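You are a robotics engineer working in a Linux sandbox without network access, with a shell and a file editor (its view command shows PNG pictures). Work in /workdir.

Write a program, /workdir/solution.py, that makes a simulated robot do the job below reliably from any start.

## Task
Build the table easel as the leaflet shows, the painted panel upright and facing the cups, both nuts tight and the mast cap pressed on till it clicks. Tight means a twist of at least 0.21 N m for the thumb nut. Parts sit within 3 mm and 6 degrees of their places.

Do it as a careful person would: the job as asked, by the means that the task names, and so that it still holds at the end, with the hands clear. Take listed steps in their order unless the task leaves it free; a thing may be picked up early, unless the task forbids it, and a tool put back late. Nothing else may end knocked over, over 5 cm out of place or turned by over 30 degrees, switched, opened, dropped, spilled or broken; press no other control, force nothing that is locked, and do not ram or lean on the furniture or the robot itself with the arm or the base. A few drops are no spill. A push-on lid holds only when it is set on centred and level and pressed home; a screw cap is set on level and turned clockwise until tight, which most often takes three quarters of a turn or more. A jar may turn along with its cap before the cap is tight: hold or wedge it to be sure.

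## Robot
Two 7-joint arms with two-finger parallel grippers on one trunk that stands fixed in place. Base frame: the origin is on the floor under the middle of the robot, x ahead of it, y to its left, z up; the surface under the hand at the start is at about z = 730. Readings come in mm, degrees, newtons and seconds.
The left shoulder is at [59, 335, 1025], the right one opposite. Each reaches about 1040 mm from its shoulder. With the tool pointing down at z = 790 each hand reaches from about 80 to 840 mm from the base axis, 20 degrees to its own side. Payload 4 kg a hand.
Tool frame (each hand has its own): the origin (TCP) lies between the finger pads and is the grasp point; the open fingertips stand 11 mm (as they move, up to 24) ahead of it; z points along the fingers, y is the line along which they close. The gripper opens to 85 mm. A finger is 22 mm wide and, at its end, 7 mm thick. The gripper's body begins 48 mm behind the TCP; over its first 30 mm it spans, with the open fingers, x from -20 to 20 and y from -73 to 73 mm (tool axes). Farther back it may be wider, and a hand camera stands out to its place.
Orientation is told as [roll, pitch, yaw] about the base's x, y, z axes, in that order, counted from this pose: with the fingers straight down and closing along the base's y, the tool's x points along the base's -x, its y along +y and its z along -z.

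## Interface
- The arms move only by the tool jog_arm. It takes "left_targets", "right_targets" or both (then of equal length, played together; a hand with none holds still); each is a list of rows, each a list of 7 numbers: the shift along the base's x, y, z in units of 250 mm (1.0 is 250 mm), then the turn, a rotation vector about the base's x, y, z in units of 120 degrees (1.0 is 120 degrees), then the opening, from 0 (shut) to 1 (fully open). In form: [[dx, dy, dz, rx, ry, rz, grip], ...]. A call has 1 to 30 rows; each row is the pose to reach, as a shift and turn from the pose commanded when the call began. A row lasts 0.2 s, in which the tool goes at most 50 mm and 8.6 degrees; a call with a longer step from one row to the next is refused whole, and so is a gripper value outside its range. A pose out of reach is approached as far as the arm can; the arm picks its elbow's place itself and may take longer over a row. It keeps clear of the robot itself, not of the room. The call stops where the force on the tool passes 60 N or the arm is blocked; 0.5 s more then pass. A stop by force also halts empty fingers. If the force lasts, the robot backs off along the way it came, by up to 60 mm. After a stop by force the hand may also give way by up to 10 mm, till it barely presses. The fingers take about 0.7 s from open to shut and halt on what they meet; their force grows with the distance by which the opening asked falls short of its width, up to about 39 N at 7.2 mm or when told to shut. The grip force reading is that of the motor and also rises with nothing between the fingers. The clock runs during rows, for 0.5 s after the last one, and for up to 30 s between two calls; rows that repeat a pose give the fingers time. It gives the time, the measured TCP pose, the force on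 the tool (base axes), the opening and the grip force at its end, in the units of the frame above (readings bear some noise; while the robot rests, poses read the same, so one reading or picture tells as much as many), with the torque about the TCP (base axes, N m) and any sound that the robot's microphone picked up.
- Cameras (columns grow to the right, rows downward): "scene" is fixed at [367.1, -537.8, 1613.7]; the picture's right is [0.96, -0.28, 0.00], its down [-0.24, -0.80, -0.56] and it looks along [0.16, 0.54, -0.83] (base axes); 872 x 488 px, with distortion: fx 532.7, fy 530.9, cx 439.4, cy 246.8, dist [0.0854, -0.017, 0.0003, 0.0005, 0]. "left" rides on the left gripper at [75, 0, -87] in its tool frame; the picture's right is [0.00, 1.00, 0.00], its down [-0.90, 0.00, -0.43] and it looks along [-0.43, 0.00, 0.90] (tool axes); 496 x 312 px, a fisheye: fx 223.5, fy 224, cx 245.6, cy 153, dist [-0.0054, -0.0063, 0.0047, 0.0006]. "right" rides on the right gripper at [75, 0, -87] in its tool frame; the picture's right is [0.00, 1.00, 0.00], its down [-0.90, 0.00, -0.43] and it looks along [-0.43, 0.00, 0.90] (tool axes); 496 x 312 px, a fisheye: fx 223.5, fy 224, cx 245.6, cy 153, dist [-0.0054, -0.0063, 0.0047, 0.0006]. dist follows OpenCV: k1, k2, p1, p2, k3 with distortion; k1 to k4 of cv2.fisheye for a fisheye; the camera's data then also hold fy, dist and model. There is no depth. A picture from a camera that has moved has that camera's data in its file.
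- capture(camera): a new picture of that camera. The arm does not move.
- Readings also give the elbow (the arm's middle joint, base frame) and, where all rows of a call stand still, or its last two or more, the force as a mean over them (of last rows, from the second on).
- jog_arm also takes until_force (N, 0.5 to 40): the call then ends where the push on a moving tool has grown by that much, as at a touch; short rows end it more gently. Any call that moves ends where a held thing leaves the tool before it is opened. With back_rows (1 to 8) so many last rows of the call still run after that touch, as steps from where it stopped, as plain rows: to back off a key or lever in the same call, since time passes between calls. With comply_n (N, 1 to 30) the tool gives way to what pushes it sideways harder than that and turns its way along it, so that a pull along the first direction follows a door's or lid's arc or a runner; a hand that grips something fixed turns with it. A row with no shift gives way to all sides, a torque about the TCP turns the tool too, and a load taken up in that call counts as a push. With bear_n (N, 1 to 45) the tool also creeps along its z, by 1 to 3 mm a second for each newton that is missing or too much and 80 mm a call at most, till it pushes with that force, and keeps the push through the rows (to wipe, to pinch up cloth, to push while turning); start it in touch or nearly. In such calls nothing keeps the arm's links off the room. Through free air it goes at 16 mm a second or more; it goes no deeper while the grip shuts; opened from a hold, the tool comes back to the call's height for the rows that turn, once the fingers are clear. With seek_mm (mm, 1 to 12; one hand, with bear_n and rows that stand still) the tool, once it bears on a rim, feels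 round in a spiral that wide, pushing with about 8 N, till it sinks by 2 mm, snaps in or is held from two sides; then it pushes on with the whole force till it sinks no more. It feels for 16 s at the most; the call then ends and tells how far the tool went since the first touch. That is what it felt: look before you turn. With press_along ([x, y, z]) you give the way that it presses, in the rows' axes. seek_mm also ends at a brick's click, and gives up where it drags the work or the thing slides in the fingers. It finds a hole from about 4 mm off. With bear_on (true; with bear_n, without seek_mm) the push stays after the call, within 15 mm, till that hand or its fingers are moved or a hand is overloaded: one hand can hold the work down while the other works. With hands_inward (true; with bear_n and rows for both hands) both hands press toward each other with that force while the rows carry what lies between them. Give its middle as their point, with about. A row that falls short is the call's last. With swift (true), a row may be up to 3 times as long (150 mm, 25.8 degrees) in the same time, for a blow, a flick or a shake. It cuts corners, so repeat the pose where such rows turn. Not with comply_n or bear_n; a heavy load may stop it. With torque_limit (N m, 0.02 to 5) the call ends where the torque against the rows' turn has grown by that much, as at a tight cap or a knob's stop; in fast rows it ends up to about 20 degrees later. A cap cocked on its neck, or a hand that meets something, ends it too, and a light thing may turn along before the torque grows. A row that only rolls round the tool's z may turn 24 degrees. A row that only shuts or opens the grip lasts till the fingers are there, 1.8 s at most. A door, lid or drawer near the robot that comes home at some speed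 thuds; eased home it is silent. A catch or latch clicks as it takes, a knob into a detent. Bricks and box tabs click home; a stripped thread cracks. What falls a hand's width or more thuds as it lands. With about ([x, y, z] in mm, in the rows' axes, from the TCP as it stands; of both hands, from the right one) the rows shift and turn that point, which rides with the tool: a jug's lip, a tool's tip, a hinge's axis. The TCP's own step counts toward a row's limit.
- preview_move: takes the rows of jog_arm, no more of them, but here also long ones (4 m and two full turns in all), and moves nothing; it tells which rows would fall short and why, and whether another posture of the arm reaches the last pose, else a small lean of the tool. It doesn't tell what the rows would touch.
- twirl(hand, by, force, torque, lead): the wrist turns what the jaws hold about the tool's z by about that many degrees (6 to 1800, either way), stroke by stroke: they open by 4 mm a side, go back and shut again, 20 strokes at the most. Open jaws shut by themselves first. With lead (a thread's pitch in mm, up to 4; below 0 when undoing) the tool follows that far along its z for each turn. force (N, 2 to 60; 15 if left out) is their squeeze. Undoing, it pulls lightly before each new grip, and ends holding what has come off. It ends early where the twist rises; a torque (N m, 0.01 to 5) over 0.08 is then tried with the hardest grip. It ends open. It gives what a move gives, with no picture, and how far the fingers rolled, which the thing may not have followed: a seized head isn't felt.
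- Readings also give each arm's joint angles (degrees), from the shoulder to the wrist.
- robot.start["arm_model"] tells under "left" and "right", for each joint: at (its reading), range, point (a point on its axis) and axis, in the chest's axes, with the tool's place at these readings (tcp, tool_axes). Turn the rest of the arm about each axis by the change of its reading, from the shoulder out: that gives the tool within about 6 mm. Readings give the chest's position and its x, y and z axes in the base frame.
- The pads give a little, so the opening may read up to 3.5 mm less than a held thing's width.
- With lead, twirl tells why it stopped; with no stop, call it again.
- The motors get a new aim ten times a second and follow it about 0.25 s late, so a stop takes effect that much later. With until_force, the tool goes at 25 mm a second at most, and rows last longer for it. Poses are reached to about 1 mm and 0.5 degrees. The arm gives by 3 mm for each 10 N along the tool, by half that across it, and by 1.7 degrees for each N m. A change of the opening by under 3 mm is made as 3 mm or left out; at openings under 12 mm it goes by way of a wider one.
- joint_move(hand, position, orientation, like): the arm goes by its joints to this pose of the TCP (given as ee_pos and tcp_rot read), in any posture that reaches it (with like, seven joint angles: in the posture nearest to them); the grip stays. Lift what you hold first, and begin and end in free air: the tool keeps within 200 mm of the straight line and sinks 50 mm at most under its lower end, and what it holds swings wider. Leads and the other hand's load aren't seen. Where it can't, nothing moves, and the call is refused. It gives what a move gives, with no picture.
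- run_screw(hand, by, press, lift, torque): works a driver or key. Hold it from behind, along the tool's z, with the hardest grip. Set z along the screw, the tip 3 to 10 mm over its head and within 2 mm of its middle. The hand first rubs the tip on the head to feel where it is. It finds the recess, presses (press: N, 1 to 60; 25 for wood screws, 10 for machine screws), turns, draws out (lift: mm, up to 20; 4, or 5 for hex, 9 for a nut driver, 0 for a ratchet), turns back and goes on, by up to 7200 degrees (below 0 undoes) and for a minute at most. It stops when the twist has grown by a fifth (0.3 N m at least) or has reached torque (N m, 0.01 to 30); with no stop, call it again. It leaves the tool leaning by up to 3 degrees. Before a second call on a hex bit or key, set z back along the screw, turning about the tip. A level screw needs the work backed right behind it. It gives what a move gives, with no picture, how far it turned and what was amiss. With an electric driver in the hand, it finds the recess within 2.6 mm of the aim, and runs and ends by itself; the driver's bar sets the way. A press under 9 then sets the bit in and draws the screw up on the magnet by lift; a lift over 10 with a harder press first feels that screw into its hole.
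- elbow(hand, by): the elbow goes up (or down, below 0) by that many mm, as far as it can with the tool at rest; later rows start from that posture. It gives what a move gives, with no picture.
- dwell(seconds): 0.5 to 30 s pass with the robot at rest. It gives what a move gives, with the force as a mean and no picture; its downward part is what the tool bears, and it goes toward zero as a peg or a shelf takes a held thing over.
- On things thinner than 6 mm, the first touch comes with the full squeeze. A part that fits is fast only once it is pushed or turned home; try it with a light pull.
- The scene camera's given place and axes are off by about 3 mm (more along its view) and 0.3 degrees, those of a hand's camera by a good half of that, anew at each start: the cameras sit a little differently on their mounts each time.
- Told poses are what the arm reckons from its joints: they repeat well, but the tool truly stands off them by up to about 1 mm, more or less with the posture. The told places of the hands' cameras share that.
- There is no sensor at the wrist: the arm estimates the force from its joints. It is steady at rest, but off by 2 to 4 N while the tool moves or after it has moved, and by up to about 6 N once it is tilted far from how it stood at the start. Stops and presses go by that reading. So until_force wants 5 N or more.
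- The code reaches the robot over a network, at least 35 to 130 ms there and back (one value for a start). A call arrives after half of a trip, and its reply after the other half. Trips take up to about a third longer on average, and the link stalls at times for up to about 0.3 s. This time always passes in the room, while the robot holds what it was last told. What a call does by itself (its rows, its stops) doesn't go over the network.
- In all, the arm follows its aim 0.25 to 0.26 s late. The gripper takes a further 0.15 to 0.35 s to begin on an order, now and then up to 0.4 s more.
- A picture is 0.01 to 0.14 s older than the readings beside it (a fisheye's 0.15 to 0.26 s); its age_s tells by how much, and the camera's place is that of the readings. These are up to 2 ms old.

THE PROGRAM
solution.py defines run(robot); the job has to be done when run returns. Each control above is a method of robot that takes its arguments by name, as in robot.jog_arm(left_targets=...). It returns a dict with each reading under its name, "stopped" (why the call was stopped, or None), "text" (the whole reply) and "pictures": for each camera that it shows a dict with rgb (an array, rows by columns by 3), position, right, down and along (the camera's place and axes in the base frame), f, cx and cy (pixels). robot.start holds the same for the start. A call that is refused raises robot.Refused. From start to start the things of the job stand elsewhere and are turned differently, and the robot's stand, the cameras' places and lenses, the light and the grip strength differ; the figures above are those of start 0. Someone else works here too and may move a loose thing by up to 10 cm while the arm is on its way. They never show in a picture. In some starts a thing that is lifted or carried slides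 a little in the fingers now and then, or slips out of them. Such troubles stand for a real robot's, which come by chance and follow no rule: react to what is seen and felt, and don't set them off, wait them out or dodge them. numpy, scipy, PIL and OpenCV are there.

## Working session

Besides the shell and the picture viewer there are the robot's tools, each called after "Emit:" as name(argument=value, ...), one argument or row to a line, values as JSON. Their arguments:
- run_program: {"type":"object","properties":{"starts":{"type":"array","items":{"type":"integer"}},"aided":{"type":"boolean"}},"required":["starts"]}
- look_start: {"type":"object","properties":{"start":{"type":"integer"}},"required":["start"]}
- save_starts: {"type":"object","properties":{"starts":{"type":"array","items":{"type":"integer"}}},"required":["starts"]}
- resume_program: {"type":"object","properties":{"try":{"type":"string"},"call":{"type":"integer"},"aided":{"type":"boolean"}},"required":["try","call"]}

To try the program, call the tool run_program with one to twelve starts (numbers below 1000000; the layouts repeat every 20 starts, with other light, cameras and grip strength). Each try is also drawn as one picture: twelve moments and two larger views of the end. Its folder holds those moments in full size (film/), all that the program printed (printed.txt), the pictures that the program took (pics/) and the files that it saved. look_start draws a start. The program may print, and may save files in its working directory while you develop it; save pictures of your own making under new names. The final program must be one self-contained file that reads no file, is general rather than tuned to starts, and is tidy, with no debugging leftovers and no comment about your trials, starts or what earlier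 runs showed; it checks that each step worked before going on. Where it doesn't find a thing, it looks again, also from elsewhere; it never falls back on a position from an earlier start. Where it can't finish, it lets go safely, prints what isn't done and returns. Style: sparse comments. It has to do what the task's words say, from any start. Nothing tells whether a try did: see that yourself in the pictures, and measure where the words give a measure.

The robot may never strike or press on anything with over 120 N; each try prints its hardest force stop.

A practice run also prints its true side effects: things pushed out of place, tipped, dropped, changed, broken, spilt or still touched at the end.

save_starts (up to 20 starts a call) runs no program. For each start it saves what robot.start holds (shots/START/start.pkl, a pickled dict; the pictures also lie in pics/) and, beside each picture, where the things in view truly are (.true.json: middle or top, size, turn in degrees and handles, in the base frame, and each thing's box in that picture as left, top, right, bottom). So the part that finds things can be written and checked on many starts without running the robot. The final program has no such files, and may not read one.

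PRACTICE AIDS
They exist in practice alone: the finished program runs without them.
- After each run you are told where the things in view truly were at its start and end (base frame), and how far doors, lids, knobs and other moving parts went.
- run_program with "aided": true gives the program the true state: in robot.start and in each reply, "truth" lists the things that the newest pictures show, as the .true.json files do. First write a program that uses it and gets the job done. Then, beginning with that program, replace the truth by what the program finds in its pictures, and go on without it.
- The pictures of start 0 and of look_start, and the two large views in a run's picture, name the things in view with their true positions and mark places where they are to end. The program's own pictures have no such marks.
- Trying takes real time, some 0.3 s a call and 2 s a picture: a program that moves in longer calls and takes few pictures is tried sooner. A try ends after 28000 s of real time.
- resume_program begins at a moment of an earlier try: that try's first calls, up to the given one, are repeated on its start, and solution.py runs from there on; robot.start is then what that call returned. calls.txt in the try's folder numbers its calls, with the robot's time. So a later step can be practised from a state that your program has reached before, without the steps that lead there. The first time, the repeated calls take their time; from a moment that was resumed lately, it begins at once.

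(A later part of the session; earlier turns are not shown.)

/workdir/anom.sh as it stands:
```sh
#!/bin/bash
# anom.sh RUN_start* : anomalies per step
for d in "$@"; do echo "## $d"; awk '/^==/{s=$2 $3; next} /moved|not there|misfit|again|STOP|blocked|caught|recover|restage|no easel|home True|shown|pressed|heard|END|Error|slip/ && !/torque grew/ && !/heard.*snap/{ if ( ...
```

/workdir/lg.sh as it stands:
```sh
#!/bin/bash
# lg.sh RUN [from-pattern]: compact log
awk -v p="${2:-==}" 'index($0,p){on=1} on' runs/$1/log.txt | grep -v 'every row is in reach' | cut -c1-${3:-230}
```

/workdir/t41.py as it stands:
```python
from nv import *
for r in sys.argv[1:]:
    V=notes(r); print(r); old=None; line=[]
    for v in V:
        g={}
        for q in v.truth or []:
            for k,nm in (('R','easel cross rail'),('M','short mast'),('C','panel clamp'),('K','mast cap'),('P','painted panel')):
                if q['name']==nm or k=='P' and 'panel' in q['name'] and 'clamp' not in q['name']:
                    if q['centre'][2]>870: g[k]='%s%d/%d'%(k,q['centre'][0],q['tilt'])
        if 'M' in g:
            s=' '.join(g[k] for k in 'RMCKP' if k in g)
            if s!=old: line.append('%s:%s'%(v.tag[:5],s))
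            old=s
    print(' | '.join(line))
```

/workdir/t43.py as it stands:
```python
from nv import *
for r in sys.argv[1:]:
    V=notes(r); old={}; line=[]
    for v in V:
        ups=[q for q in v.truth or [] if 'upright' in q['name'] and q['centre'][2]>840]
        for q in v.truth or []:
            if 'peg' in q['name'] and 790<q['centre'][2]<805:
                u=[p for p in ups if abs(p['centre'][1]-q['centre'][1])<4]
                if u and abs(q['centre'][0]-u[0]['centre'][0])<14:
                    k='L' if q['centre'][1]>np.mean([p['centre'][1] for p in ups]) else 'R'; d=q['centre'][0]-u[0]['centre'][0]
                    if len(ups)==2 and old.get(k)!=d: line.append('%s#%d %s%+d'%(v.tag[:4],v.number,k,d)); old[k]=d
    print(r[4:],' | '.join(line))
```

View /workdir/runs/025_start44/film.png

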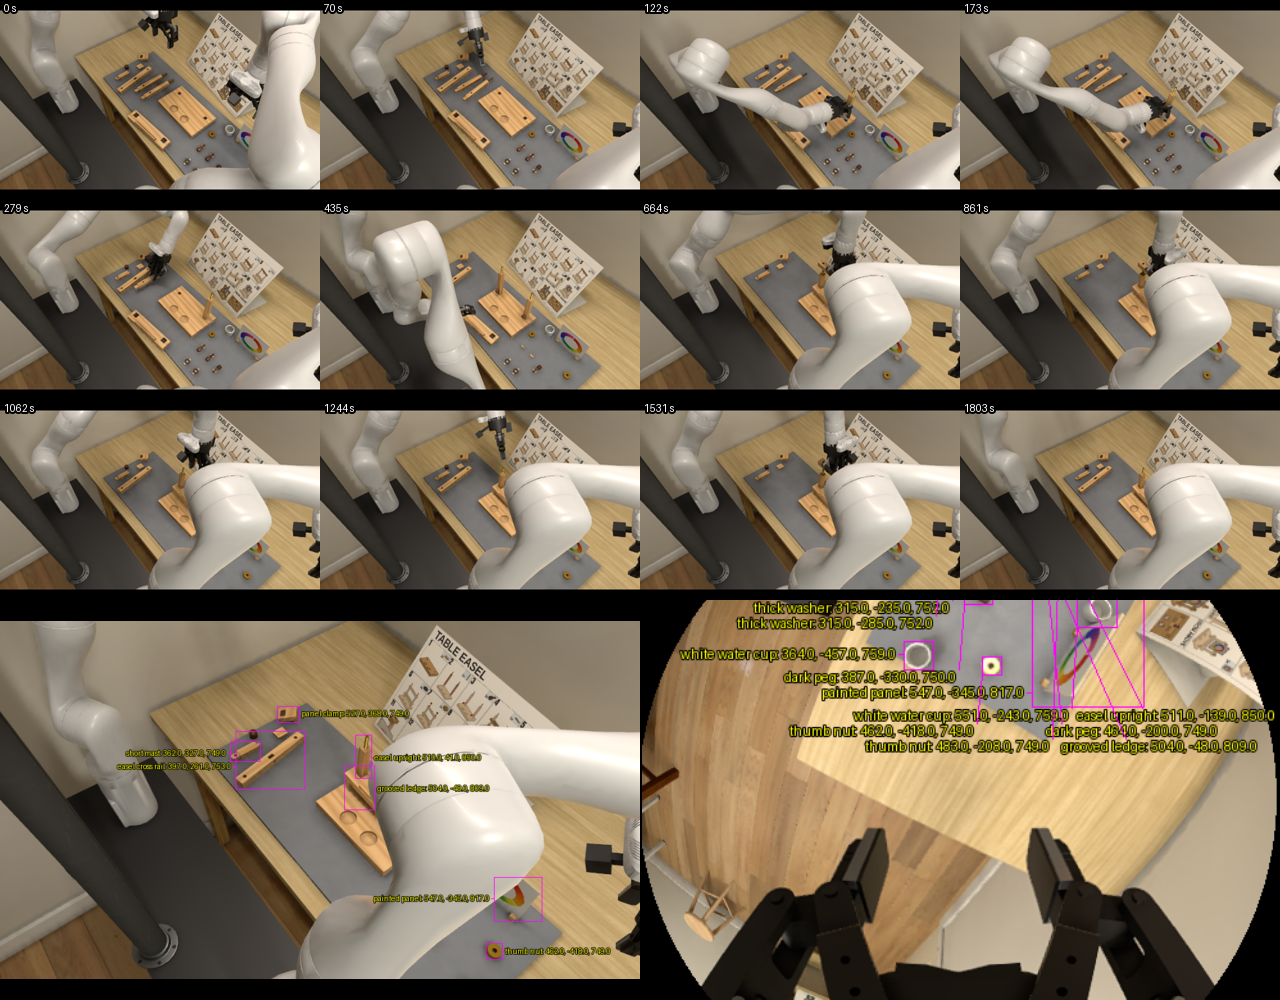

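```bash
cd /workdir && awk '{print}' runs/025_start44/calls.txt | sed -n '225,300p' | tr '\n' ';' | cut -c1-2000; echo; ./lg.sh 025_start49 "('washer" 220 | cut -c1-220 | head -50
```

```text
225 320.1 s jog_arm;226 321.2 s jog_arm;227 322.8 s jog_arm;228 324.5 s jog_arm;229 325.5 s jog_arm;230 326.8 s jog_arm;231 326.9 s capture;232 331.1 s joint_move;233 331.2 s preview_move;234 334.1 s jog_arm;235 337.1 s joint_move;236 339.8 s preview_move;237 342.4 s jog_arm;238 342.5 s capture;239 343.6 s jog_arm;240 345.7 s jog_arm;241 347.1 s jog_arm;242 347.2 s capture;243 348.5 s jog_arm;244 348.6 s preview_move;245 352.9 s jog_arm;246 353.0 s capture;247 354.2 s jog_arm;248 356.0 s jog_arm;249 357.4 s jog_arm;250 358.7 s jog_arm;251 358.9 s preview_move;252 360.3 s jog_arm;253 360.4 s capture;254 360.9 s preview_move;255 366.1 s jog_arm;256 366.3 s preview_move;257 369.3 s jog_arm;258 369.4 s capture;259 370.5 s jog_arm;260 372.5 s jog_arm;261 374.0 s jog_arm;262 374.1 s capture;263 375.4 s jog_arm;264 375.5 s preview_move;265 378.0 s jog_arm;266 378.1 s capture;267 379.6 s jog_arm;268 379.7 s capture;269 381.0 s jog_arm;270 383.2 s jog_arm;271 383.4 s capture;272 386.3 s jog_arm;273 386.4 s capture;274 388.0 s jog_arm;275 389.1 s jog_arm;276 390.7 s jog_arm;277 392.4 s jog_arm;278 393.9 s jog_arm;279 395.2 s jog_arm;280 395.3 s capture;281 397.3 s preview_move;282 400.9 s jog_arm;283 401.1 s preview_move;284 405.9 s jog_arm;285 407.8 s jog_arm;286 407.9 s capture;287 409.0 s jog_arm;288 411.1 s jog_arm;289 413.0 s jog_arm;290 413.1 s capture;291 414.4 s jog_arm;292 414.6 s preview_move;293 416.0 s jog_arm;294 417.6 s jog_arm;295 420.5 s jog_arm;296 420.6 s preview_move;297 421.9 s jog_arm;298 422.0 s capture;299 422.2 s preview_move;300 426.9 s jog_arm;

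== ('washer', -1) t=265.4 cpu=40 mem=174
plan ('washer', -1) left w22 [0. 0. 2.] c18.4 (z[ 0.1 -0.1 -1. ] x[-0.8  0.5 -0.1] s511) (z[ 0.1 -0.1 -1. ] x[-0.8  0.5 -0.1] s664) (35.99999998810321, 35.99999998810321)
269 take #[53] washer m0.61 e[-1.  -0.  -0.3] t0/0 [-1.   0.5 -0.1  0.   0.   0. ]
   grip 20.3 21.999999988103216 [-0.16  0.23  0.51  0.01  0.03 -0.01]
   heard thud
   STOP stopped in row 7 (left hand): the held thing left the tool; the commanded pose is now the measured one []
washer (-0.08, 0.58, 604, 23, 741, 4, False) (0.29, 0.37, 465, -70, 758, 1, False)
washer (0.53, 0.5, 603, 23, 743, 2, True)
298 recover #[55, 56, 57] washer m0.41 e[-0.6  0.6 -0.9] t2/0
298 inspect #[] washer m0.00
   unwound left [-49.  21. -38.  75.  13.  88. 133.] [-44.  20. -30.  75.  10.  88. 136.] 1.2s (0.2449489742782807, 0.3162277298902611)
EXC Traceback (most recent call last):
  File "solution.py", line 2604, in run
    builder.build()
    ~~~~~~~~~~~~~^^
  File "<string>", line 25, in _build
  File "solution.py", line 2573, in build
    self.fit(step)
    ~~~~~~~~^^^^^^
  File "<string>", line 21, in _fit
  File "solution.py", line 2272, in fit
    self.persist(attempt, choose)
    ~~~~~~~~~~~~^^^^^^^^^^^^^^^^^
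  File "solution.py", line 2214, in persist
    if action(self.examined(thing)):
       ~~~~~~^^^^^^^^^^^^^^^^^^^^^^
  File "solution.py", line 2255, in attempt
    self.restage(thing, track)
    ~~~~~~~~~~~~^^^^^^^^^^^^^^
  File "solution.py", line 1984, in restage
    self.budge(thing, stages)
    ~~~~~~~~~~^^^^^^^^^^^^^^^
  File "solution.py", line 2014, in budge
    raise Failed(f'there is no way to take the {thing.kind}')
<run_path>.Failed: there is no way to take the washer

END 304.9 ['there is no way to take the washer; still to fit: washer, nut, mast, peg, panel, clamp, cap, cup']
```

```bash
cd /workdir && python3 t41.py 025_start40 025_start41 025_start45 025_start54 025_start56 025_start57 025_start50 | cut -c1-900; grep -h "faced" runs/025_start*/log.txt | cut -c1-200; python3 t43.py $(cd runs; ls -d 025_start* | grep -v 44) | cut -c1-400 | rev | cut -c1-110 | rev;  grep -h "reseat " runs/025_start*/log.txt | cut -c1-200
```

```text
025_start40
sight:R661/0 M655/17 | sight:R661/0 M650/17 | angle:R660/0 M659/1 | done:R660/0 M660/0 | sight:R661/0 M660/0 P594/0 | sight:R661/0 M660/0 P642/0 | done:R661/0 M660/0 P635/3 | sight:R661/0 M660/0 C681/13 P635/3 | sight:R661/0 M660/0 C648/12 P635/3 | angle:R661/0 M662/2 C651/1 P636/3 | done:R661/0 M661/1 C649/5 P637/2 | done:R661/0 M660/0 C648/4 P637/2 | resea:R661/0 M661/0 C648/5 P637/2 | faced:R661/0 M661/1 C649/5 P637/2
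025_start41
sight:R610/0 M610/17 | sight:R610/0 M600/17 | angle:R610/0 M610/1 | done:R610/0 M610/0 | watch:R610/0 M610/0 P544/0 | sight:R610/0 M610/0 P545/0 | sight:R610/0 M610/0 P591/0 | done:R610/0 M610/0 P585/3 | sight:R610/0 M610/0 C597/12 P585/3 | sight:R610/0 M610/0 C598/13 P585/3 | angle:R610/0 M610/0 C599/1 P585/3 | done:R610/0 M610/1 C598/5 P587/2 | done:R610/0 M610/0 C598/4 P587/2 | resea:R610/0 M610/0 C598/5 P587/2 | sight:R610/0 M610/0 C598/4 P587/2 | faced:R610/0 M611/2 C599/6 P587/2
025_start45
sight:R561/0 M559/17 | sight:R561/0 M549/17 | angle:R559/1 M559/0 | done:R560/0 M560/0 | sight:R561/0 M561/0 | probe:R560/0 M560/0 | probe:R561/0 M560/0 | done:R560/0 M560/0 | watch:R561/0 M560/0 P494/4 | sight:R561/0 M560/0 P542/4 | done:R561/0 M560/0 P536/2 | sight:R561/0 M560/0 C549/13 P536/2 | sight:R561/0 M560/0 C548/13 P536/2 | angle:R561/0 M561/1 C550/0 P536/3 | done:R561/0 M561/0 C549/4 P537/2 | done:R561/0 M561/1 C549/5 P537/2 | faced:R561/0 M561/1 C549/5 P537/1
025_start54
sight:R683/0 M679/17 | sight:R683/0 M674/17 | angle:R683/0 M683/0 | probe:R682/0 M682/0 | probe:R683/0 M682/0 | watch:R683/0 M682/0 P616/0 | sight:R683/0 M682/0 P664/0 | done:R683/0 M682/0 P658/3 | sight:R683/0 M682/0 C691/13 P658/3 | sight:R683/0 M682/0 C671/13 P658/3 | angle:R683/0 M684/2 C673/0 P658/3 | done:R683/0 M683/1 C671/5 P660/2 | done:R683/0 M683/0 C671/4 P659/2 | resea:R683/0 M683/1 C671/5 P660/2 | done:R683/0 M683/1 C671/5 P659/2
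025_start56
sight:R694/0 M690/18 | sight:R694/0 M685/18 | angle:R694/0 M694/1 | done:R694/0 M693/0 | probe:R692/0 M692/0 | done:R693/0 M693/0 | sight:R693/0 M693/0 P627/0 | sight:R693/0 M693/0 P676/0 | done:R693/0 M693/0 P669/3 | sight:R693/0 M693/0 C682/13 P669/3 | sight:R693/0 M693/0 C681/13 P669/3 | angle:R693/0 M694/1 C682/0 P669/3 | done:R693/0 M693/0 C681/4 P671/2 | done:R694/0 M694/0 C681/4 P671/2 | faced:R693/0 M693/0 C681/4 P670/2
025_start57
sight:R660/0 M646/17 | sight:R660/0 M649/17 | angle:R659/1 M658/1 | done:R660/0 M660/0 | done:R659/0 M659/0 | watch:R660/0 M660/0 P594/0 | sight:R660/0 M660/0 P641/0 | done:R660/0 M660/0 P636/4 | sight:R660/0 M660/0 C681/13 P636/4 | sight:R660/0 M660/0 C648/13 P636/4 | angle:R660/0 M661/1 C650/0 P636/4 | done:R660/0 M660/0 C648/4 P637/2 | resea:R660/0 M660/1 C648/5 P637/2
025_start50
sight:R510/0 M499/17 | sight:R510/0 M500/17 | angle:R509/0 M508/0 | sight:R510/0 M500/17 | angle:R509/0 M508/0 | done:R510/0 M510/0 | probe:R509/0 M509/0 | done:R510/0 M509/0 | watch:R510/0 M509/0 P444/0 | sight:R510/0 M509/0 P491/0 | done:R509/0 M509/0 P485/3 | sight:R509/0 M509/0 C497/14 P485/3 | sight:R509/0 M509/0 C497/13 P485/3 | angle:R510/0 M510/0 C499/1 P485/3 | done:R509/0 M510/1 C498/5 P487/2 | sight:R510/0 M509/0 C497/4 P486/3 | done:R510/0 M510/1 C497/5 P486/2 | press:R510/0 M510/1 C498/5 P487/2 | resea:R510/0 M510/2 C498/6 P487/2 | inspe:R510/0 M510/2 C498/6 K512/2 P487/2 | take:R510/0 M510/2 C498/6 P487/2 | sight:R510/0 M510/2 C498/6 K512/2 P487/2 | done:R510/0 M510/2 C498/6 K511/2 P487/2 | inspe:R510/0 M510/2 C498/6 P487/2 | done:R509/0 M510/2 C498/6 P487/2
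1111 faced #[135] panel m0.85 e[ 0.9 -0.3  1. ] t3/2 ledge m0.80 e[ 0.7 -0.5  0.3] t0/1 [-1.1  -0.08  0.8 ]
1068 faced #[121] panel m0.77 e[-1.4 -0.7  0.9] t3/2 ledge m0.72 e[-1.5  0.3  0.2] t0/1 [-1.19  0.88  0.73]
1109 faced #[127] panel m0.76 e[-0.6 -0.3  1.1] t2/2 ledge m0.69 e[-0.6 -0.5  0.3] t0/1 [-1.28 -3.04  0.89]
1146 faced #[129] panel m0.68 e[-1.2  0.1  0.5] t2/1 ledge m0.71 e[-1.7 -0.4 -0.1] t0/1 [-0.72 -0.6   0.68]
1131 faced #[127] panel m0.79 e[-0.3  0.   1. ] t3/2 ledge m0.67 e[-0.4 -0.2  0.2] t0/1 [-1.35 -0.82  0.8 ]
1233 faced #[139] panel m0.74 e[-1.  -0.3  0.8] t3/2 ledge m0.76 e[-1.   0.8  0.3] t0/1 [-1.39  0.97  0.59]
1082 faced #[128] panel m0.72 e[-1.5  0.3  0.9] t3/2 ledge m0.73 e[-1.   1.1  0.2] t0/1 [-1.89 -3.09  0.7 ]
1109 faced #[130] panel m0.71 e[-1.1 -0.3  0.8] t2/2 ledge m0.75 e[-1.  -0.4  0.2] t0/1 [-1.24 -0.08  0.67]
1076 faced #[129] panel m0.80 e[ 0.3 -0.6  1. ] t3/2 ledge m0.69 e[-0.3 -0.9  0.2] t0/1 [-1.65  0.61  0.84]
1214 faced #[138] panel m0.82 e[-0.3  0.5  0.8] t3/2 ledge m0.73 e[-0.7  0.3  0.1] t0/1 [-1.89  1.06  0.78]
1096 faced #[125] panel m0.78 e[0.1 0.3 1.3] t3/2 ledge m0.74 e[-0.3  0.8  0.5] t0/1 [-1.96  0.45  0.83]
1177 faced #[136] panel m0.81 e[-0.1  0.7  0.8] t3/2 ledge m0.82 e[-0.6  0.3  0.2] t0/1 [-1.    0.34  0.63]
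   reseat right [ 0.8  -0.21 -0.56] False [0.83 0.44 0.12] [-1.9  0.9  1.2]
   reseat left [ 0.8   0.22 -0.56] False [ 1.02 -0.35 -0.09] [-3.6  0.5  0.5]
   reseat right [ 0.89 -0.   -0.45] False [ 0.54  0.28 -0.58] [-3.6 -2.4 -0.2]
   reseat left [ 0.8   0.21 -0.56] False [1.12 0.06 0.17] [-5.   2.3 -2.9]
   reseat right [ 0.8  -0.21 -0.56] False [ 0.88 -0.   -0.17] [-1.8  6.6  1.6]
   reseat left [ 0.47 -0.81 -0.34] False [ 1.16 -0.23 -0.16] [-1.  -0.9 -2.3]
   reseat right [ 0.94  0.01 -0.34] False [ 0.76  0.03 -0.35] [-4.6 -0.1  1.6]
   reseat left [ 0.89  0.   -0.45] False [ 0.66 -0.6  -0.67] [-4.9  4.2  0.2]
   reseat left [ 0.8   0.22 -0.56] False [ 1.73 -0.54 -0.03] [-4.8  1.7  1.7]
   reseat left [ 0.77  0.44 -0.45] False [ 1.87 -0.27  0.11] [-3.3  0.8  1. ]
   reseat right [ 0.83  0.   -0.56] False [0.77 0.56 0.52] [-2.2 -1.1  0.7]
   reseat left [ 0.77  0.45 -0.45] False [ 1.51 -0.34  0.38] [-0.8  4.2 -0.2]
   reseat right [ 0.83  0.   -0.56] False [-0.23  0.55  0.21] [-4.3  2.7  2.6]
   reseat left [ 0.89  0.   -0.45] False [ 0.58  0.14 -0.51] [-0.9 -2.5  2.2]
   reseat left [ 0.8   0.21 -0.56] False [ 1.55  0.1  -0.11] [0.5 3.  1. ]
   reseat left [ 0.89 -0.   -0.45] False [ 0.55  0.19 -0.02] [-2.8  2.4  0.8]
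   reseat right [ 0.89  0.   -0.45] False [ 0.63 -0.65 -0.07] [-6.2  1.1  0.9]
   reseat left [ 0.77  0.44 -0.45] False [ 1.25 -0.25 -0.02] [-3.9  4.2 -0.2]
   reseat left [ 0.8   0.22 -0.56] False [ 1.35  0.65 -0.12] [-4.   0.7  0. ]
   reseat left [ 0.63 -0.63 -0.45] False [1.3  0.6  0.72] [-5.1 -0.2  1.3]bash: rev: command not found
bash: rev: command not found
```

```bash
cd /workdir && python3 t43.py $(cd runs; ls -d 025_start* | grep -v 44) | awk '{n=length($0); print substr($0,1,70) " ... " substr($0,n-95)}'; W=44 ./anom.sh 025_start{40,41,45,48,50,51,59,54,57,56} | cut -c1-420
```

```text
start40 prob#27 R-4 | done#28 R-3 | prob#34 L-4 | done#35 L-2 | angl#4 ... ngl#40 R-4 | done#41 R-3 | done#41 L-3 | angl#92 R-2 | done#93 R-3 | rese#120 R-2 | rese#122 L-2
start41 prob#27 R-5 | done#28 R-2 | prob#34 L-5 | done#35 L-2 ... start41 prob#27 R-5 | done#28 R-2 | prob#34 L-5 | done#35 L-2
start45 prob#32 R-3 | done#33 R-2 | prob#39 L-2 | angl#45 R-3 | angl#4 ... angl#45 L-3 | done#46 R-4 | done#46 L-2 | done#69 R-3 | angl#82 R-2 | done#83 R-3 | rese#112 R-2
start48 prob#32 R-5 | done#33 R-2 | prob#39 L-4 | done#40 L-3 | angl#4 ... igh#73 L-3 | prob#87 R-2 | prob#88 L-2 | done#89 R-3 | done#89 L-3 | rese#113 R-2 | rese#115 L-2
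start49 prob#33 R-3 | done#34 R-2 | prob#40 R-3 | prob#40 L-5 | done#4 ...  prob#40 R-3 | prob#40 L-5 | done#41 R-2 | done#41 L-2 | angl#46 L-4 | done#47 R-3 | done#47 L-5
start50 prob#34 R-5 | done#35 R-2 | prob#41 L-2 | angl#47 R-3 | done#4 ... done#69 R-3 | tigh#70 R-2 | tigh#70 L-2 | done#76 L-3 | prob#95 L-2 | done#96 L-3 | done#102 L-2
start51 prob#35 R-5 | done#36 R-2 | prob#41 R-9 | prob#42 L-3 | done#4 ... ne#93 R-8 | watc#96 R-9 | watc#96 L-3 | done#99 R-8 | rese#114 R-2 | rese#116 L-2 | face#130 L-3
start54 prob#30 R-2 | prob#37 L-3 | done#38 L-2 | done#44 R-3 | done#4 ... b#87 R-3 | prob#87 L-2 | prob#88 L-3 | angl#102 R-4 | done#103 R-3 | rese#114 L-2 | done#120 R-2
start56 prob#42 R-4 | done#43 R-2 | prob#49 L-6 | done#50 L-2 | angl#5 ... gh#86 L-4 | sigh#88 R-3 | angl#95 L-5 | done#96 L-4 | done#115 R-2 | rese#126 L-2 | done#137 L-3
start57 prob#32 R-4 | done#33 R-2 | prob#39 L-4 | done#40 R-4 | done#4 ... one#81 L-3 | done#88 R-3 | done#88 L-2 | watc#91 R-4 | watc#91 L-3 | done#101 R-3 | rese#110 R-2
start59 prob#37 R-2 | prob#44 L-2 | done#45 L-3 | angl#50 L-2 | done#5 ... one#51 L-8 | tigh#79 L-7 | done#86 L-8 | angl#92 R-3 | done#93 R-2 | rese#123 L-3 | done#128 L-2
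## 025_start40

('washer',-1) | slip? 0.84 0.25 [ 1.7 0.6 -1. -0. 0.1 0. ]
('washer',1) |294 recover #[53, 54, 55, 56, 57, 58] washer|332 recover #[62, 63, 64] washer m0.54 e[ 0.| blocked (6.3831700903693305, 0.168028059968|361 recover #[66, 67] washer m0.60 e[-0.6 -0
('peg',0) | STOP stopped in row 2 (right hand): the hel
('panel',0) | moved panel 16 227 458 2 [-2.5 0.2 -0.2 0. | moved panel -20 194 450 3 [-3.8 -0.7 -0.1 0
('cup',-1) | slip? 0.70 0.15 [ 1.2 0.7 0.1 0.7 -1.2 0.1]
('cup',1) | moved clamp 167 238 608 9 [-0.1 0.3 -0. -0.|END 1125.0 []
## 025_start41

('peg',0) | moved base 432 584 1448 3 [-1. 0.9 -0. -0. 
('panel',0) | moved panel 69 222 458 1 [-3. -0.2 -0.2 0.2| moved panel 41 211 374 3 [-3.6 -0.1 0. -0. 
('cup',1) | shown peg 0 12| shown peg 1 4|END 1079.0 []
## 025_start45

('upright',1) |restage upright left w20 [ 0. 0. 80.] c6.0 (
('ledge',0) | slip? 0.63 0.50 [ 0.8 0.6 -2.2 2. 0. 0.6]
('mast',0) | slip? 0.61 0.41 [ 1.6 -0. 0.2 -0. -4.7 0. ]
('peg',0) | STOP stopped in row 2 (right hand): the hel
('panel',0) | moved panel 83 146 277 1 [-2. 0.7 -0.1 -0. | slip? 0.70 0.68 [ 0.3 -4.5 -3.5 -3.5 -0.2 -| caught -1.9 [0. 0.9 1.4]| moved panel 14 142 227 3 [-3.3 -1.3 -0. 0.1
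('clamp',0) | slip? 0.17 0.39 [ 0.8 0.5 -3.8 -0.2 0.1 -0.| moved clamp 23 212 498 3 [ 0.8 0.5 -3.8 -0.
('cup',1) | shown cup 122 320|END 1168.7 []
## 025_start48
|restage cup left w38 [ 0. 0. 18.] c7.3 (z[ 0
('peg',-1) | STOP out of reach ["left hand out of reach,| STOP stopped in row 2 (right hand): the hel
('nut',1) | slip? 0.68 0.61 [ 1.3 0.7 -1.4 -0.7 1.5 -0.| moved base 245 343 1025 7 [-0.9 0.4 -0. -0.
('peg',0) | STOP stopped in row 2 (right hand): the hel
('panel',0) | moved panel 66 141 233 0 [-2.5 0.1 -0.2 0.1| slip? 0.70 0.70 [ 0.2 -3.6 -2.2 -4.1 -0.2 0| slip? 0.86 0.83 [-0.2 -5.1 -3.3 -3.6 0.1 0.| moved panel -46 116 284 2 [-3.6 -1.7 -0. 0.
('cap',0) | home True left 3.9 off [ 0.3 -0.3 -0. ] [-0| moved cap 8 23 106 0 [ 2.8 -1.9 0.1 -0.1 -0| pressed 3.6705056226471697 [-1.6 1.8 0.7]| STOP stopped in row 2 (left hand): the held| pressed -1.5294943773528757 [-2.1 3.4 27.7]| STOP stopped in row 3 (left hand): the held|964 pressed #[111] cap m0.39| STOP stopped in row 3 (left hand): the held
('cup',1) |END 1154.8 []
## 025_start50

('upright',-1) | slip? 0.69 0.30 [-0.4 -0.3 -0.5 -0.6 0.4 0.
('upright',1) |restage upright left w20 [ 0. 0. 80.] c6.0 (| home True left 19.8 off [-0.1 0.2 0. ] [-1.| home True left 19.2 off [-0.6 0.2 0. ] [ 0.
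('peg',1) | STOP stopped in row 2 (left hand): the held
('ledge',0) | slip? 0.57 0.45 [ 0.5 1.8 -0.6 -1. 0.1 -0.2
('washer',1) | slip? 0.81 0.81 [ 0.4 -0.2 -1. -0.1 -0.2 0.
('mast',0) |restage mast left w22 [ 0. 0. 32.] c7.9 (z[ 
('peg',0) | STOP stopped in row 2 (left hand): the held
('panel',0) | moved panel 69 124 220 1 [-2.2 -0.1 -0.1 0.| moved panel -27 146 263 4 [-3.8 1. -0. 0.2 
('cap',0) | slip? 0.51 0.40 [-0.7 1.2 0.2 5.5 2.8 -0.1]| shown base 448 935| moved mast 67 108 319 4 [ 2.7 -4.3 0.2 -1. | slip? 0.83 0.50 [-0.4 0.7 0.1 5.5 3. -0.1]| caught 0.4 [0.5 1.7 6.5]| home True left 7.2 off [ 0.3 -1.7 0. ] [0.3| slip? 0.33 0.29 [-0.9 1.7 1. 17.4 9.9 -0.2]| home True left 5.2 off [1.1 0.2 0. ] [0.3 4| pressed 3.3921624953707123 [-1. 0.4 3.1]| STOP stopped in row 2 (left hand): the held| presse
('cup',1) |1203 again #[138] cup m0.80 e[ 0. 1.1 -0. ] | shown washer 26 64| shown mast 1 33|END 1253.9 []
## 025_start51
|restage cup right w38 [ 0. 0. 18.] c7.5 (z[ 
('peg',-1) | STOP out of reach ["left hand out of reach,
('mast',0) | home True left 7.3 off [-0.7 0.1 0. ] [3.8 | home True left 7.1 off [-0.3 0. 0. ] [2.6 1
('peg',0) | moved base 492 687 1601 3 [-0.9 0.6 -0. 0. 
('panel',0) | moved panel 25 131 274 1 [-2.2 1.5 -0.1 0.1| slip? 0.77 0.76 [ 0.2 -2.8 -2.8 -4.3 -0.2 -| moved panel -20 106 284 1 [-4.2 -3.6 -0.1 0
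('clamp',0) | moved clamp 119 151 289 1 [-0.4 0.1 -0. -0.
('cup',1) |END 1131.3 []
## 025_start59
|restage cup left w38 [ 0. 0. 18.] c7.3 (z[ 0
('upright',1) |restage upright left w20 [ 0. 0. 80.] c6.0 (| slip? 0.46 0.64 [ 0.7 0. -0.2 0. -1.7 0. ]| moved upright 147 186 342 0 [ 0.7 0. -0.2 0| home True left 19.5 off [0.4 0.5 0. ] [0.8 | home True left 19.4 off [ 0.1 -0.6 -0. ] [1
('ledge',0) | slip? 0.74 0.56 [ 0.6 1.2 -1.6 1.3 0. 0.6]
('rail',0) | STOP stopped in row 3 (left hand): the held|358 recover #[54, 55] rail m0.85 e[ 0.3 0.3 
('nut',1) | moved base 20 272 928 3 [-2.8 -1.3 0. -0. -| moved base 615 812 1785 23 [ 2.5 1. 0. 0. -
('peg',0) | STOP stopped in row 2 (left hand): the held
('panel',0) | moved panel 70 139 458 3 [-1.6 0.4 -0.1 -0.| slip? 0.60 0.60 [-0.5 7.9 -5.5 2. 0.4 -0.1]| caught -2.7 [-1.6 -1.1 -1.3]| moved panel 12 189 357 16 [-4. 0.4 -0.1 -0.
('cup',1) | moved clamp 165 249 601 6 [ 0.7 -0.6 0. -0.|END 1199.6 []
## 025_start54
| moved base 552 554 938 19 [-3.2 -0.5 -0. -0
('ledge',0) | slip? 0.80 0.66 [ 0.3 -1. -1.4 -0.6 -0.2 -0
('washer',1) | slip? 0.69 0.14 [ 1.5 -1. -0.7 0. -0. 0. ]| slip? 0.79 0.20 [ 1.5 -0.8 -0.8 0.2 0.1 -0.
('peg',0) | STOP stopped in row 2 (right hand): the hel
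('panel',0) | moved panel 36 137 260 0 [-2.1 0.1 -0.1 -0.| moved panel -23 132 261 1 [-3.9 0.2 0. -0. 
('cup',1) | moved washer 6 19 53 0 [-2.9 0.2 -0.1 0. -0| moved washer 14 35 90 1 [-3. 3. -0.3 -0. -0| shown washer 76 155|END 1100.3 []
## 025_start57

('upright',-1) |61 recover #[13, 14] upright m0.90 e[-0. 0.1
('peg',-1) | STOP stopped in row 2 (right hand): the hel
('nut',1) | moved base -21 174 796 3 [-1.9 0.6 -0. -0. | moved base 663 688 1726 17 [ 1.6 -0.4 0. -0
('peg',0) | moved base 249 577 1504 4 [ 1.7 -0.1 -0. -0
('panel',0) | moved panel 52 213 461 3 [-2.9 -0.1 -0.2 0.| slip? 0.65 0.59 [-0. 7.3 1.2 9.2 0. 0. ]| moved panel -23 177 359 16 [-4. -0.3 -0.1 -
('cap',0) | STOP stopped in row 3 (right hand): the hel
('cup',1) | moved clamp 153 230 570 10 [ 0.1 -0.4 0. -0|END 1121.7 []
## 025_start56
|restage cup right w38 [ 0. 0. 18.] c7.0 (z[ | slip? 0.69 0.08 [ 3.6 -0.1 -0.9 0. -3.5 0.1
('upright',-1) |104 not there #[22] upright m0.00 e[ 0.3 -56|116 recover #[23, 24] upright m0.77 e[ 0.2 -
('peg',-1) | STOP stopped in row 2 (right hand): the hel
('ledge',0) | home True left 32.1 off [ 1.5 -1.3 0. ] [-0
('washer',-1) |359 recover #[63, 64] washer m0.56 e[ 0.3 -0| moved base 406 414 1023 20 [-0.1 3.4 0. 0. 
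('nut',1) | moved upright 28 44 80 4 [-1.7 0.1 -0. -0.1
('panel',0) | moved panel 35 229 375 3 [-1. -0.1 -0.1 0.3| slip? 0.46 0.43 [ 0.3 8.2 2.1 9.7 -0.2 -0.1| moved panel 16 178 365 1 [-4.1 0. 0. 0. -3.
('cup',1) | moved clamp 171 262 606 9 [-0. -0.6 0. -0.2| shown washer 23 51|END 1226.8 []
```

```bash
cd /workdir && cat t44.py; python3 t44.py 025_start51 35,44 peg,upright | cut -c1-250; ./lg.sh 025_start40 "('washer', 1" 200 | awk '/== \(.nut/{exit} {print}' | grep -v "unwound\|^   miss"; ./lg.sh 025_start56 "('washer', -1" 200 | awk '/== \(.washer., 1/{exit} {print}' | grep -v "unwound\|^   miss"
```

```text
from nv import *
V=notes(sys.argv[1]); a,b=map(int,sys.argv[2].split(','))
for v in V:
    if a<=v.number<=b:
        print(v.number,v.tag[:6],' '.join('%s%s/%d'%(q['name'].split()[-1][:3],np.array(q['centre']).astype(int),q['tilt']) for q in v.truth or [] if any(k in q['name'] for k in sys.argv[3:]) and q['centre'][2]>785))
35 probe 
36 done 
37 take 
39 sight 
40 sight 
41 probe 
42 probe 
43 done 
44 take 
== ('washer', 1) t=256.6 cpu=39 mem=172
plan ('washer', 1) left w22 [0. 0. 2.] c16.6 (z[ 0.  0. -1.] x[-0.8  0.7 -0. ] s664) (z[ 0. -0. -1.] x[-0.8  0.7 -0. ] s679) (35.999999874322924, 35.999999874322924)
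265 take #[52] washer m0.69 e[-1. -1.  1.] t0/0 [-1.3  0.  -0.1  0.   0.   0. ]
   grip 0.0 21.99999987432292 [ 0.11 -0.56  2.25 -0.32  0.09 -0.03]
washer (0.4, 0.59, 470, -174, 747, 1, False) (0.26, 0.42, 343, -149, 740, 0, False)
washer (0.38, 0.61, 470, -174, 746, 4, False)
washer (0.49, 0.63, 470, -174, 747, 4, True)
294 recover #[53, 54, 55, 56, 57, 58] washer m0.00 e[-0.1 -0.4 -1.9] t4/27
298 inspect #[59] washer m0.45 e[-0.   0.1  2.9] t0/27
301 inspect #[59, 60] washer m0.20 e[-0.1  0.2  2.9] t0/27
plan ('washer', 1) left w22 [0. 0. 2.] c16.6 (z[ 0. -0. -1.] x[-0.9  0.5 -0. ] s657) (z[ 0. -0. -1.] x[-0.9  0.5 -0. ] s679) (35.99999978114957, 35.99999978114957)
309 take #[61] washer m0.54 e[-0.   0.3  2.9] t0/27 [ 0.1  0.  -0.  -0.  -0.   0. ]
   grip 0.0 21.99999978114957 [ 0.5  -0.29  0.22 -0.    0.17  0.12]
washer
washer (0.64, 0.61, 474, -169, 743, 0, True)
332 recover #[62, 63, 64] washer m0.54 e[ 0.1 -0.8 -0.1] t0/0
plan ('washer', 1) left w22 [0. 0. 2.] c16.6 (z[-0.  0. -1.] x[-0.  1.  0.] s656) (z[ 0. -0. -1.] x[-0.7  0.7 -0. ] s679) (35.99999977865346, 35.99999977865346)
345 take #[65] washer m0.65 e[-0.5 -0.7 -0.1] t0/0 [-0.6  0.1  0.  -0.  -0.   0. ]
   blocked (6.3831700903693305, 0.16802805996862705) [-0.6 -0.7  1.3]
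washer (0.62, 0.57, 473, -169, 743, 0, True) (0.27, 0.42, 351, -136, 739, 0, False)
361 recover #[66, 67] washer m0.60 e[-0.6 -0.1 -0.1] t0/0
plan ('washer', 1) left w22 [0. 0. 2.] c16.6 (z[-0. -0. -1.] x[ 0.  1. -0.] s655) (z[ 0. -0. -1.] x[-0.7  0.7 -0. ] s679) (35.99999977760257, 35.99999977760257)
370 take #[68] washer m0.63 e[-0.5 -0.2 -0.1] t0/0 [ 0.  -0.1  0.  -0.   0.  -0. ]
   grip 21.6 21.99999977760257 [ 0.29 -0.28  0.17 -0.08 -0.   -0.09]
380 sight #[70] washer m0.09 e[ 0.4  0.1 -0.3] t0/0 upright m0.44 e[ 0.3  0.4 -0.2] t0/0 hold [ 0.1 -0.   0.2  0.  -0.1 -0. ] site [-0.7  1.5 -0.1  0.   0.   0. ]
381 sight #[71] washer m0.04 e[ 0.1  0.4 -0.1] t0/0 upright m0.53 e[ 0.1  0.3 -0. ] t0/0 hold [ 0. -0. -0.  0.  0. -0.] site [-0.3  0.3  0.2  0.   0.   0. ]
   home False left -1.4 off [-0.  -0.6  0. ] [ 0.7 -0.4  0.4] [ 0.1   0.13 -0.03]
388 done #[72] washer m0.65 e[ 0.  -0.1 -0. ] t0/0 [ 0.2 -0.5 -0.  -0.  -0.   0. ]
== ('washer', -1) t=328.8 cpu=43 mem=186
plan ('washer', -1) right w22 [ 0.31 -3.85  3.04] c19.0 (z[ 0.2  0.1 -1. ] x[-0.8 -0.5 -0.3] s441) (z[ 0.2  0.1 -1. ] x[-0.8 -0.5 -0.3] s687) (35.999999989129456, 35.999999989129456)
339 take #[62] washer m0.71 e[ 0.7 -0.2 -0.2] t0/0 [ 0.3  0.4  0.  -0.   0.   0. ]
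   grip 0.0 21.999999989129456 [ 0.47 -0.43  3.35 -0.1  -0.04  0.13]
washer (0.43, 0.67, 521, -96, 747, 3, True)
359 recover #[63, 64] washer m0.56 e[ 0.3 -0.5 -1.7] t3/26
361 inspect #[65] washer m0.67 e[-0.   0.  -1.2] t7/26
plan ('washer', -1) right w22 [1.12 3.7  3.04] c17.9 (z[-0.   0.4 -0.9] x[-0.2  0.9  0.4] s485) (z[ 0.2  0.1 -1. ] x[0.9 0.5 0.3] s686) (35.99999999982711, 35.99999999982711)
370 take #[66] washer m0.57 e[-0.5  0.1 -1.2] t9/26 [-0.4  0.1 -0.   1.3  0.1  0. ]
   grip 21.2 21.999999999827107 [-0.28 -0.1   0.49 -0.15 -0.1  -0.06]
   moved base 406 414 1023 20 [-0.1  3.4  0.   0.   0.   0. ]
379 sight #[68] washer m0.42 e[-0.8  0.7 -0.1] t0/18 upright m0.41 e[0.1 0.6 0.1] t0/0 hold [-0.4 -0.1 -0.2  0.   0.   0. ] site [ 0.1  2.7 -0.   0.   0.   0. ]
380 sight #[69] washer m0.41 e[ 0.3  0.4 -1.3] t0/17 upright m0.21 e[0.2 0.5 0. ] t0/0 hold [ 0.4  0.1  0.3 -0.1  0.  -0. ] site [ 0.1 -0.1 -0.   0.   0.   0. ]
   home False left -1.2 off [-0.1 -1.  -0. ] [0.6 0.  1.6] [0.   0.04 0.13]
388 done #[70] washer m0.64 e[-0.3  0.2  0. ] t0/0 [-0.6 -1.1  0.   0.   0.  -0.1]
```

```bash
cd /workdir && python3 t44.py 025_start51 35,44 peg upright | cut -c1-250; python3 t44.py 025_start59 44,52 peg upright ledge| cut -c1-250; ./lg.sh 025_start51 "('peg', -1" 200 | awk '/== \(.ledge/{exit} {print}' | grep -v "unwound\|^   miss"
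```

```text
35 probe upr[563 -85 850]/1 upr[560  95 850]/0 peg[558 -85 800]/91
36 done upr[562 -85 850]/0 upr[560  95 850]/0 peg[560 -84 799]/90
37 take upr[562 -85 850]/0 upr[560  95 850]/0 peg[560 -84 799]/90
39 sight upr[562 -85 850]/0 upr[560  95 850]/0 peg[560 -84 799]/90 peg[506  95 799]/90
40 sight upr[562 -85 850]/0 upr[560  95 850]/0 peg[560 -84 799]/90 peg[519  94 799]/90
41 probe upr[562 -85 850]/0 upr[560  95 850]/0 peg[553 -85 800]/93 peg[539  94 799]/91
42 probe upr[562 -85 850]/0 upr[562  95 850]/1 peg[553 -85 800]/93 peg[559  95 800]/91
43 done upr[562 -85 850]/0 upr[561  95 850]/0 peg[553 -85 800]/93 peg[559  96 799]/90
44 take upr[562 -85 850]/0 upr[561  95 850]/0 peg[553 -85 800]/93 peg[559  96 799]/90
44 probe upr[560  65 850]/0 upr[561 245 850]/0 peg[558  65 799]/90 peg[559 245 800]/90
45 done upr[560  65 850]/0 upr[561 245 850]/0 peg[558  65 799]/90 peg[558 245 799]/90
46 take upr[560  65 850]/0 upr[561 245 850]/0 peg[558  65 799]/90 peg[558 245 799]/90
48 sight upr[560  65 850]/0 upr[561 245 850]/0 peg[558  65 799]/90 peg[558 245 799]/90 led[495 156 990]/15
49 sight upr[560  65 850]/0 upr[561 245 850]/0 peg[558  65 799]/90 peg[558 245 799]/90 led[549 155 977]/16
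50 angled upr[560  65 850]/0 upr[560 245 850]/0 peg[558  65 799]/90 peg[558 246 799]/90 led[553 155 917]/4
51 done upr[560  65 850]/0 upr[560 245 850]/0 peg[558  65 799]/90 peg[552 245 799]/90 led[553 156 818]/1
52 take upr[560  65 850]/0 upr[560 245 850]/0 peg[558  65 799]/90 peg[552 245 799]/90 led[553 156 818]/1
== ('peg', -1) t=140.4 cpu=36 mem=178
   STOP out of reach ["left hand out of reach, approached as far as the arm can: row 4 (row 4: the arm would meet the robot's body; short by 43.0 mm and 0.0 degrees)"]
plan ('peg', -1) right w15.2 [  0.   0. -12.] c14.4 (z[ 0.3  0.  -1. ] x[-1.  -0.  -0.3] s334) (z[ 0.3  0.5 -0.8] x[-1.   0.1 -0.2] s407) (29.2, 29.2)
156 take #[30] peg m0.65 e[ 1.8 -0.1  0.3] t90/90 [ 0.8 -0.1  0.1 -0.   0.  -0.5]
   grip 15.9 15.2 [ 0.89  0.16 -0.47  0.18 -0.12 -0.17]
163 sight #[32] peg m0.75 e[ 1.9 -0.2  0.4] t90/90 upright m0.65 e[0.  0.1 0.1] t0/0 hold [-0.3  0.  -0.2  0.   0.   0.2] site [ 0.2  0.2 -0.2 -0.  -0.   0.1]
164 sight #[33] peg m0.68 e[1.6 0.3 0.5] t90/90 upright m0.55 e[0.9 0.4 0.2] t0/0 hold [ 0.   0.1 -0.  -0.1 -0.1 -0.3] site [ 0.9  0.5  0.2  0.  -0.  -0.3]
168 probe #[34] peg m0.51 e[ 1.1  0.9 -0.1] t90/91 upright m0.54 e[0.9 0.4 0.2] t0/0 False depth 9.8/11.0 yield -0.9 [-1.6  0.7  0.9]
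171 probe #[35] peg m0.64 e[1.1 0.5 0.3] t90/91 upright m0.58 e[-1.1  0.4  0.2] t0/1 False depth 28.9/31.0 yield -0.6 [-2.1  0.6  1.6]
   shoved 16.0 False (1.783216510293846, 0.11977560211169867) [-1.3 -0.2  0.4]
180 done #[36] peg m0.50 e[ 0.5 -0.8  1. ] t90/90 [ 0.3 -0.1 -0.3 -0.   0.   0.4]
== ('peg', 1) t=180.4 cpu=38 mem=178
plan ('peg', 1) right w15.2 [  0.   0. -12.] c14.4 (z[ 0.3  0.  -1. ] x[-1.  -0.  -0.3] s312) (z[ 0.3  0.5 -0.8] x[-1.   0.1 -0.2] s481) (29.2, 29.2)
201 take #[37] peg m0.62 e[ 1.4 -0.4  0.4] t90/90 [ 0.5 -0.3  0.1 -0.  -0.  -0.3]
   grip 15.9 15.2 [-0.09  0.17  0.07  0.    0.1  -0.2 ]
209 sight #[39] peg m0.73 e[ 1.2 -0.   0.9] t90/90 upright m0.59 e[ 0.8 -0.   0. ] t0/0 hold [-0.1  0.1 -0.1 -0.   0.  -0.1] site [ 0.3 -0.4  0.1  0.1  0.1  0.5]
210 sight #[40] peg m0.71 e[0.9 0.1 0.8] t90/90 upright m0.64 e[ 0.8 -0.1 -0. ] t0/0 hold [-0.  -0.1 -0.   0.1  0.   0.2] site [-0.  -0.2 -0.1 -0.  -0.   0.2]
214 probe #[41] peg m0.62 e[1.  0.5 1. ] t90/91 upright m0.35 e[ 0.8 -0.1 -0. ] t0/0 False depth 10.9/11.0 yield -0.2 [-0.5 -0.6  0.1]
217 probe #[42] peg m0.61 e[0.8 0.  0.8] t90/91 upright m0.55 e[-1.2 -0.1 -0. ] t0/1 False depth 30.7/31.0 yield 0.1 [-0.6  0.5  1.5]
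   shoved 13.0 False (0.504589041988598, 0.41670798745720433) [-2.9  0.3  0.6]
225 done #[43] peg m0.49 e[1.5 0.5 1.2] t90/90 [ 1.4  1.6  0.2 -0.   0.  -0.3]
```

```bash
cd /workdir; ./lg.sh 025_start50 "('cap" 230 | awk '/== \(.cup/{exit} {print}' | grep -v "unwound\|^   miss\|STOP"; ./lg.sh 025_start48 "('panel" 230 | awk '/== \(.clamp/{exit} {print}' | grep -v "unwound\|^   miss\|STOP"; ./lg.sh 025_start57 "('panel" 230 | awk '/== \(.clamp/{exit} {print}' | grep -v "unwound\|^   miss\|STOP"
```

```text
== ('cap', 0) t=993.1 cpu=110 mem=187
1000 inspect #[111, 112] cap m0.66 e[ 0.  -0.2  0.7] t83/90
plan ('cap', 0) left w21 [ 0.  0. 10.] c14.1 (z[ 0.1 -0.3 -1. ] x[-0.  -1.   0.3] s606) (z[ 0.5 -0.8 -0.4] x[-0.2  0.3 -0.9] s326) (35, 35)
1005 take #[113] cap m0.62 e[-0.2 -0.   0.7] t83/90 [-0.2  0.1  0.   0.   0.  -0.8]
   grip 22.0 21 [-0.48  0.21 -0.02  0.03  0.06 -0.16]
   slip? 0.51 0.40 [-0.7  1.2  0.2  5.5  2.8 -0.1]
   shown base 448 935
   moved mast 67 108 319 4 [ 2.7 -4.3  0.2 -1.   0.2 -0.4]
1019 sight #[115] cap m0.33 mast m0.57 e[ 1.9 -4.1  0.8] t1/1 hold [-0.2 -0.  -0.2  0.  -0.1 -0. ] site [ 3.  -2.7  0.1 -1.   0.2 -0.3]
   slip? 0.83 0.50 [-0.4  0.7  0.1  5.5  3.  -0.1]
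1021 sight #[116] cap m0.37 mast m0.67 e[ 2.3 -4.6  0.7] t1/1 hold [-0.   0.1 -0.  -0.  -0.1  0. ] site [ 0.4 -0.4 -0.  -0.1  0.  -0.1]
   caught 0.4 [0.5 1.7 6.5]
   home True left 7.2 off [ 0.3 -1.7  0. ] [0.3 1.5 6.8] [ 0.65  0.69 -0.08]
   slip? 0.33 0.29 [-0.9  1.7  1.  17.4  9.9 -0.2]
1031 sight #[117] cap m0.30 mast m0.69 e[ 2.5 -5.   0.6] t1/0 hold [-0.  -0.1 -0.   0.   0.1 -0.1] site [-1.  -0.5 -0.2  0.2 -0.3 -0.2]
   home True left 5.2 off [1.1 0.2 0. ] [0.3 4.3 7.1] [ 0.54  0.67 -0.35]
   pushed 4.315949642551292 [0.4 2.4 6.3]
1040 done #[118] cap m0.41 [ 0.5 -0.7  0.2 -0.   0.   0.2]
   pressed 3.3921624953707123 [-1.   0.4  3.1]
   pressed 1.8921624953707123 [-0.4 -0.2  2.7]
   heard snap
   pressed -2.207837504629424 [-1.4  3.7 33.7]
1066 pressed #[119] cap m0.10
   moved upright 2 36 137 2 [ 0.5  1.7  0.  -0.5  0.2 -0.8]
   reseat left [ 0.8   0.22 -0.56] False [ 1.73 -0.54 -0.03] [-4.8  1.7  1.7]
1082 reseated #[120, 121] peg m0.00 e[-0.4 -1.6  0.9] t90/91
   reseat left [ 0.77  0.44 -0.45] False [ 1.87 -0.27  0.11] [-3.3  0.8  1. ]
1105 reseated #[122, 123] peg m0.13 e[-0.5 -0.9  0. ] t90/91
== ('panel', 0) t=810.8 cpu=54 mem=175
plan ('panel', 0) right w4 [  0. -36. 138.] c14.7 (z[ 0.1 -0.  -1. ] x[-0. -1.  0.] s547) (z[-0.  0. -1.] x[ 0. -1. -0.] s623) (18, 18)
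   moved panel 66 141 233 0 [-2.5  0.1 -0.2  0.1 -1.6  0.2]
820 take #[90] panel m0.82 e[-0.4  0.8  0.6] t5/5 [-2.5  0.1 -0.2  0.1 -1.6  0.2]
   grip 4.0 4 [ 0.24 -0.44  0.03  0.13  0.13 -0.14]
842 watch #[92] panel m0.66 e[-0.1  0.2  0.1] t0/0 ledge m0.64 e[-1.3  0.7  0.3] t0/1 [-0.1 -1.1 -0.3 -0.5  0.  -0.2]
   slip? 0.70 0.70 [ 0.2 -3.6 -2.2 -4.1 -0.2  0.1]
851 sight #[93] panel m0.78 e[0.1 1.3 0.6] t0/0 ledge m0.66 e[0.4 0.1 0.4] t0/1 hold [ 0.1 -0.2  0.1  0.1 -0.1 -0. ] site [ 1.8 -0.6  0.2  0.   0.  -0.3]
   slip? 0.86 0.83 [-0.2 -5.1 -3.3 -3.6  0.1  0.1]
853 sight #[94] panel m0.82 e[-0.1  0.8  0.8] t0/0 ledge m0.62 e[ 0.8 -0.3  0.4] t0/1 hold [ 0.   0.1 -0.  -0.   0.  -0.1] site [ 0.4 -0.4 -0.1  0.1  0.  -0.3]
   home False left 0.2 off [-0.2 -0.7  0. ] [ 0.7 -2.1  3.2] [0.29 0.26 0.07]
   moved panel -46 116 284 2 [-3.6 -1.7 -0.   0.1 -3.2  0.3]
862 done #[95] panel m0.69 e[ 0.1 -0.3  0.4] t3/3 [-4.3 -1.   0.   0.1 -3.2  0.4]
== ('panel', 0) t=792.5 cpu=57 mem=174
plan ('panel', 0) right w4 [  0. -36. 138.] c14.6 (z[ 0.1  0.5 -0.9] x[ 0.  -0.9 -0.5] s637) (z[-0.   0.5 -0.9] x[ 0.  -0.9 -0.5] s664) (18, 18)
   moved panel 52 213 461 3 [-2.9 -0.1 -0.2  0.3 -1.3  0.4]
803 take #[89] panel m0.82 e[-0.9 -0.4  0.3] t5/5 [-2.9 -0.1 -0.2  0.3 -1.3  0.4]
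   grip 4.0 4 [ 0.41 -0.13 -0.27  0.11 -0.1   0.1 ]
825 watch #[91] panel m0.78 e[ 0.6 -0.3  1.1] t1/0 ledge m0.79 e[-0.2  0.3  0.5] t0/1 [ 0.9  0.3  0.7 -0.4 -0.3 -0.4]
   slip? 0.65 0.59 [-0.   7.3  1.2  9.2  0.   0. ]
835 sight #[92] panel m0.84 e[-0.3 -0.6  0.4] t1/0 ledge m0.70 e[-0.4  0.4  0.5] t0/1 hold [ 0.4 -0.2 -0.1  0.1  0.2 -0. ] site [-0.2  0.2 -0.1  0.1  0.1 -0.2]
836 sight #[93] panel m0.66 e[-0.4 -0.   1.3] t0/0 ledge m0.71 e[-0.5  0.3  0.4] t0/1 hold [-0.8  0.8  0.  -0.3 -0.2  0.1] site [-0.1 -0.2 -0.  -0.   0.  -0.1]
   home False left 0.1 off [-0.1  0.3 -0. ] [-1.1 -0.1  0.3] [ 0.3  -0.21  0.08]
   moved panel -23 177 359 16 [-4.  -0.3 -0.1 -0.1 -3.6 -0.2]
846 done #[94] panel m0.72 e[-1.4 -0.4  0.4] t3/4 [-4.4  0.1 -0.  -0.1 -3.6 -0.2]
```

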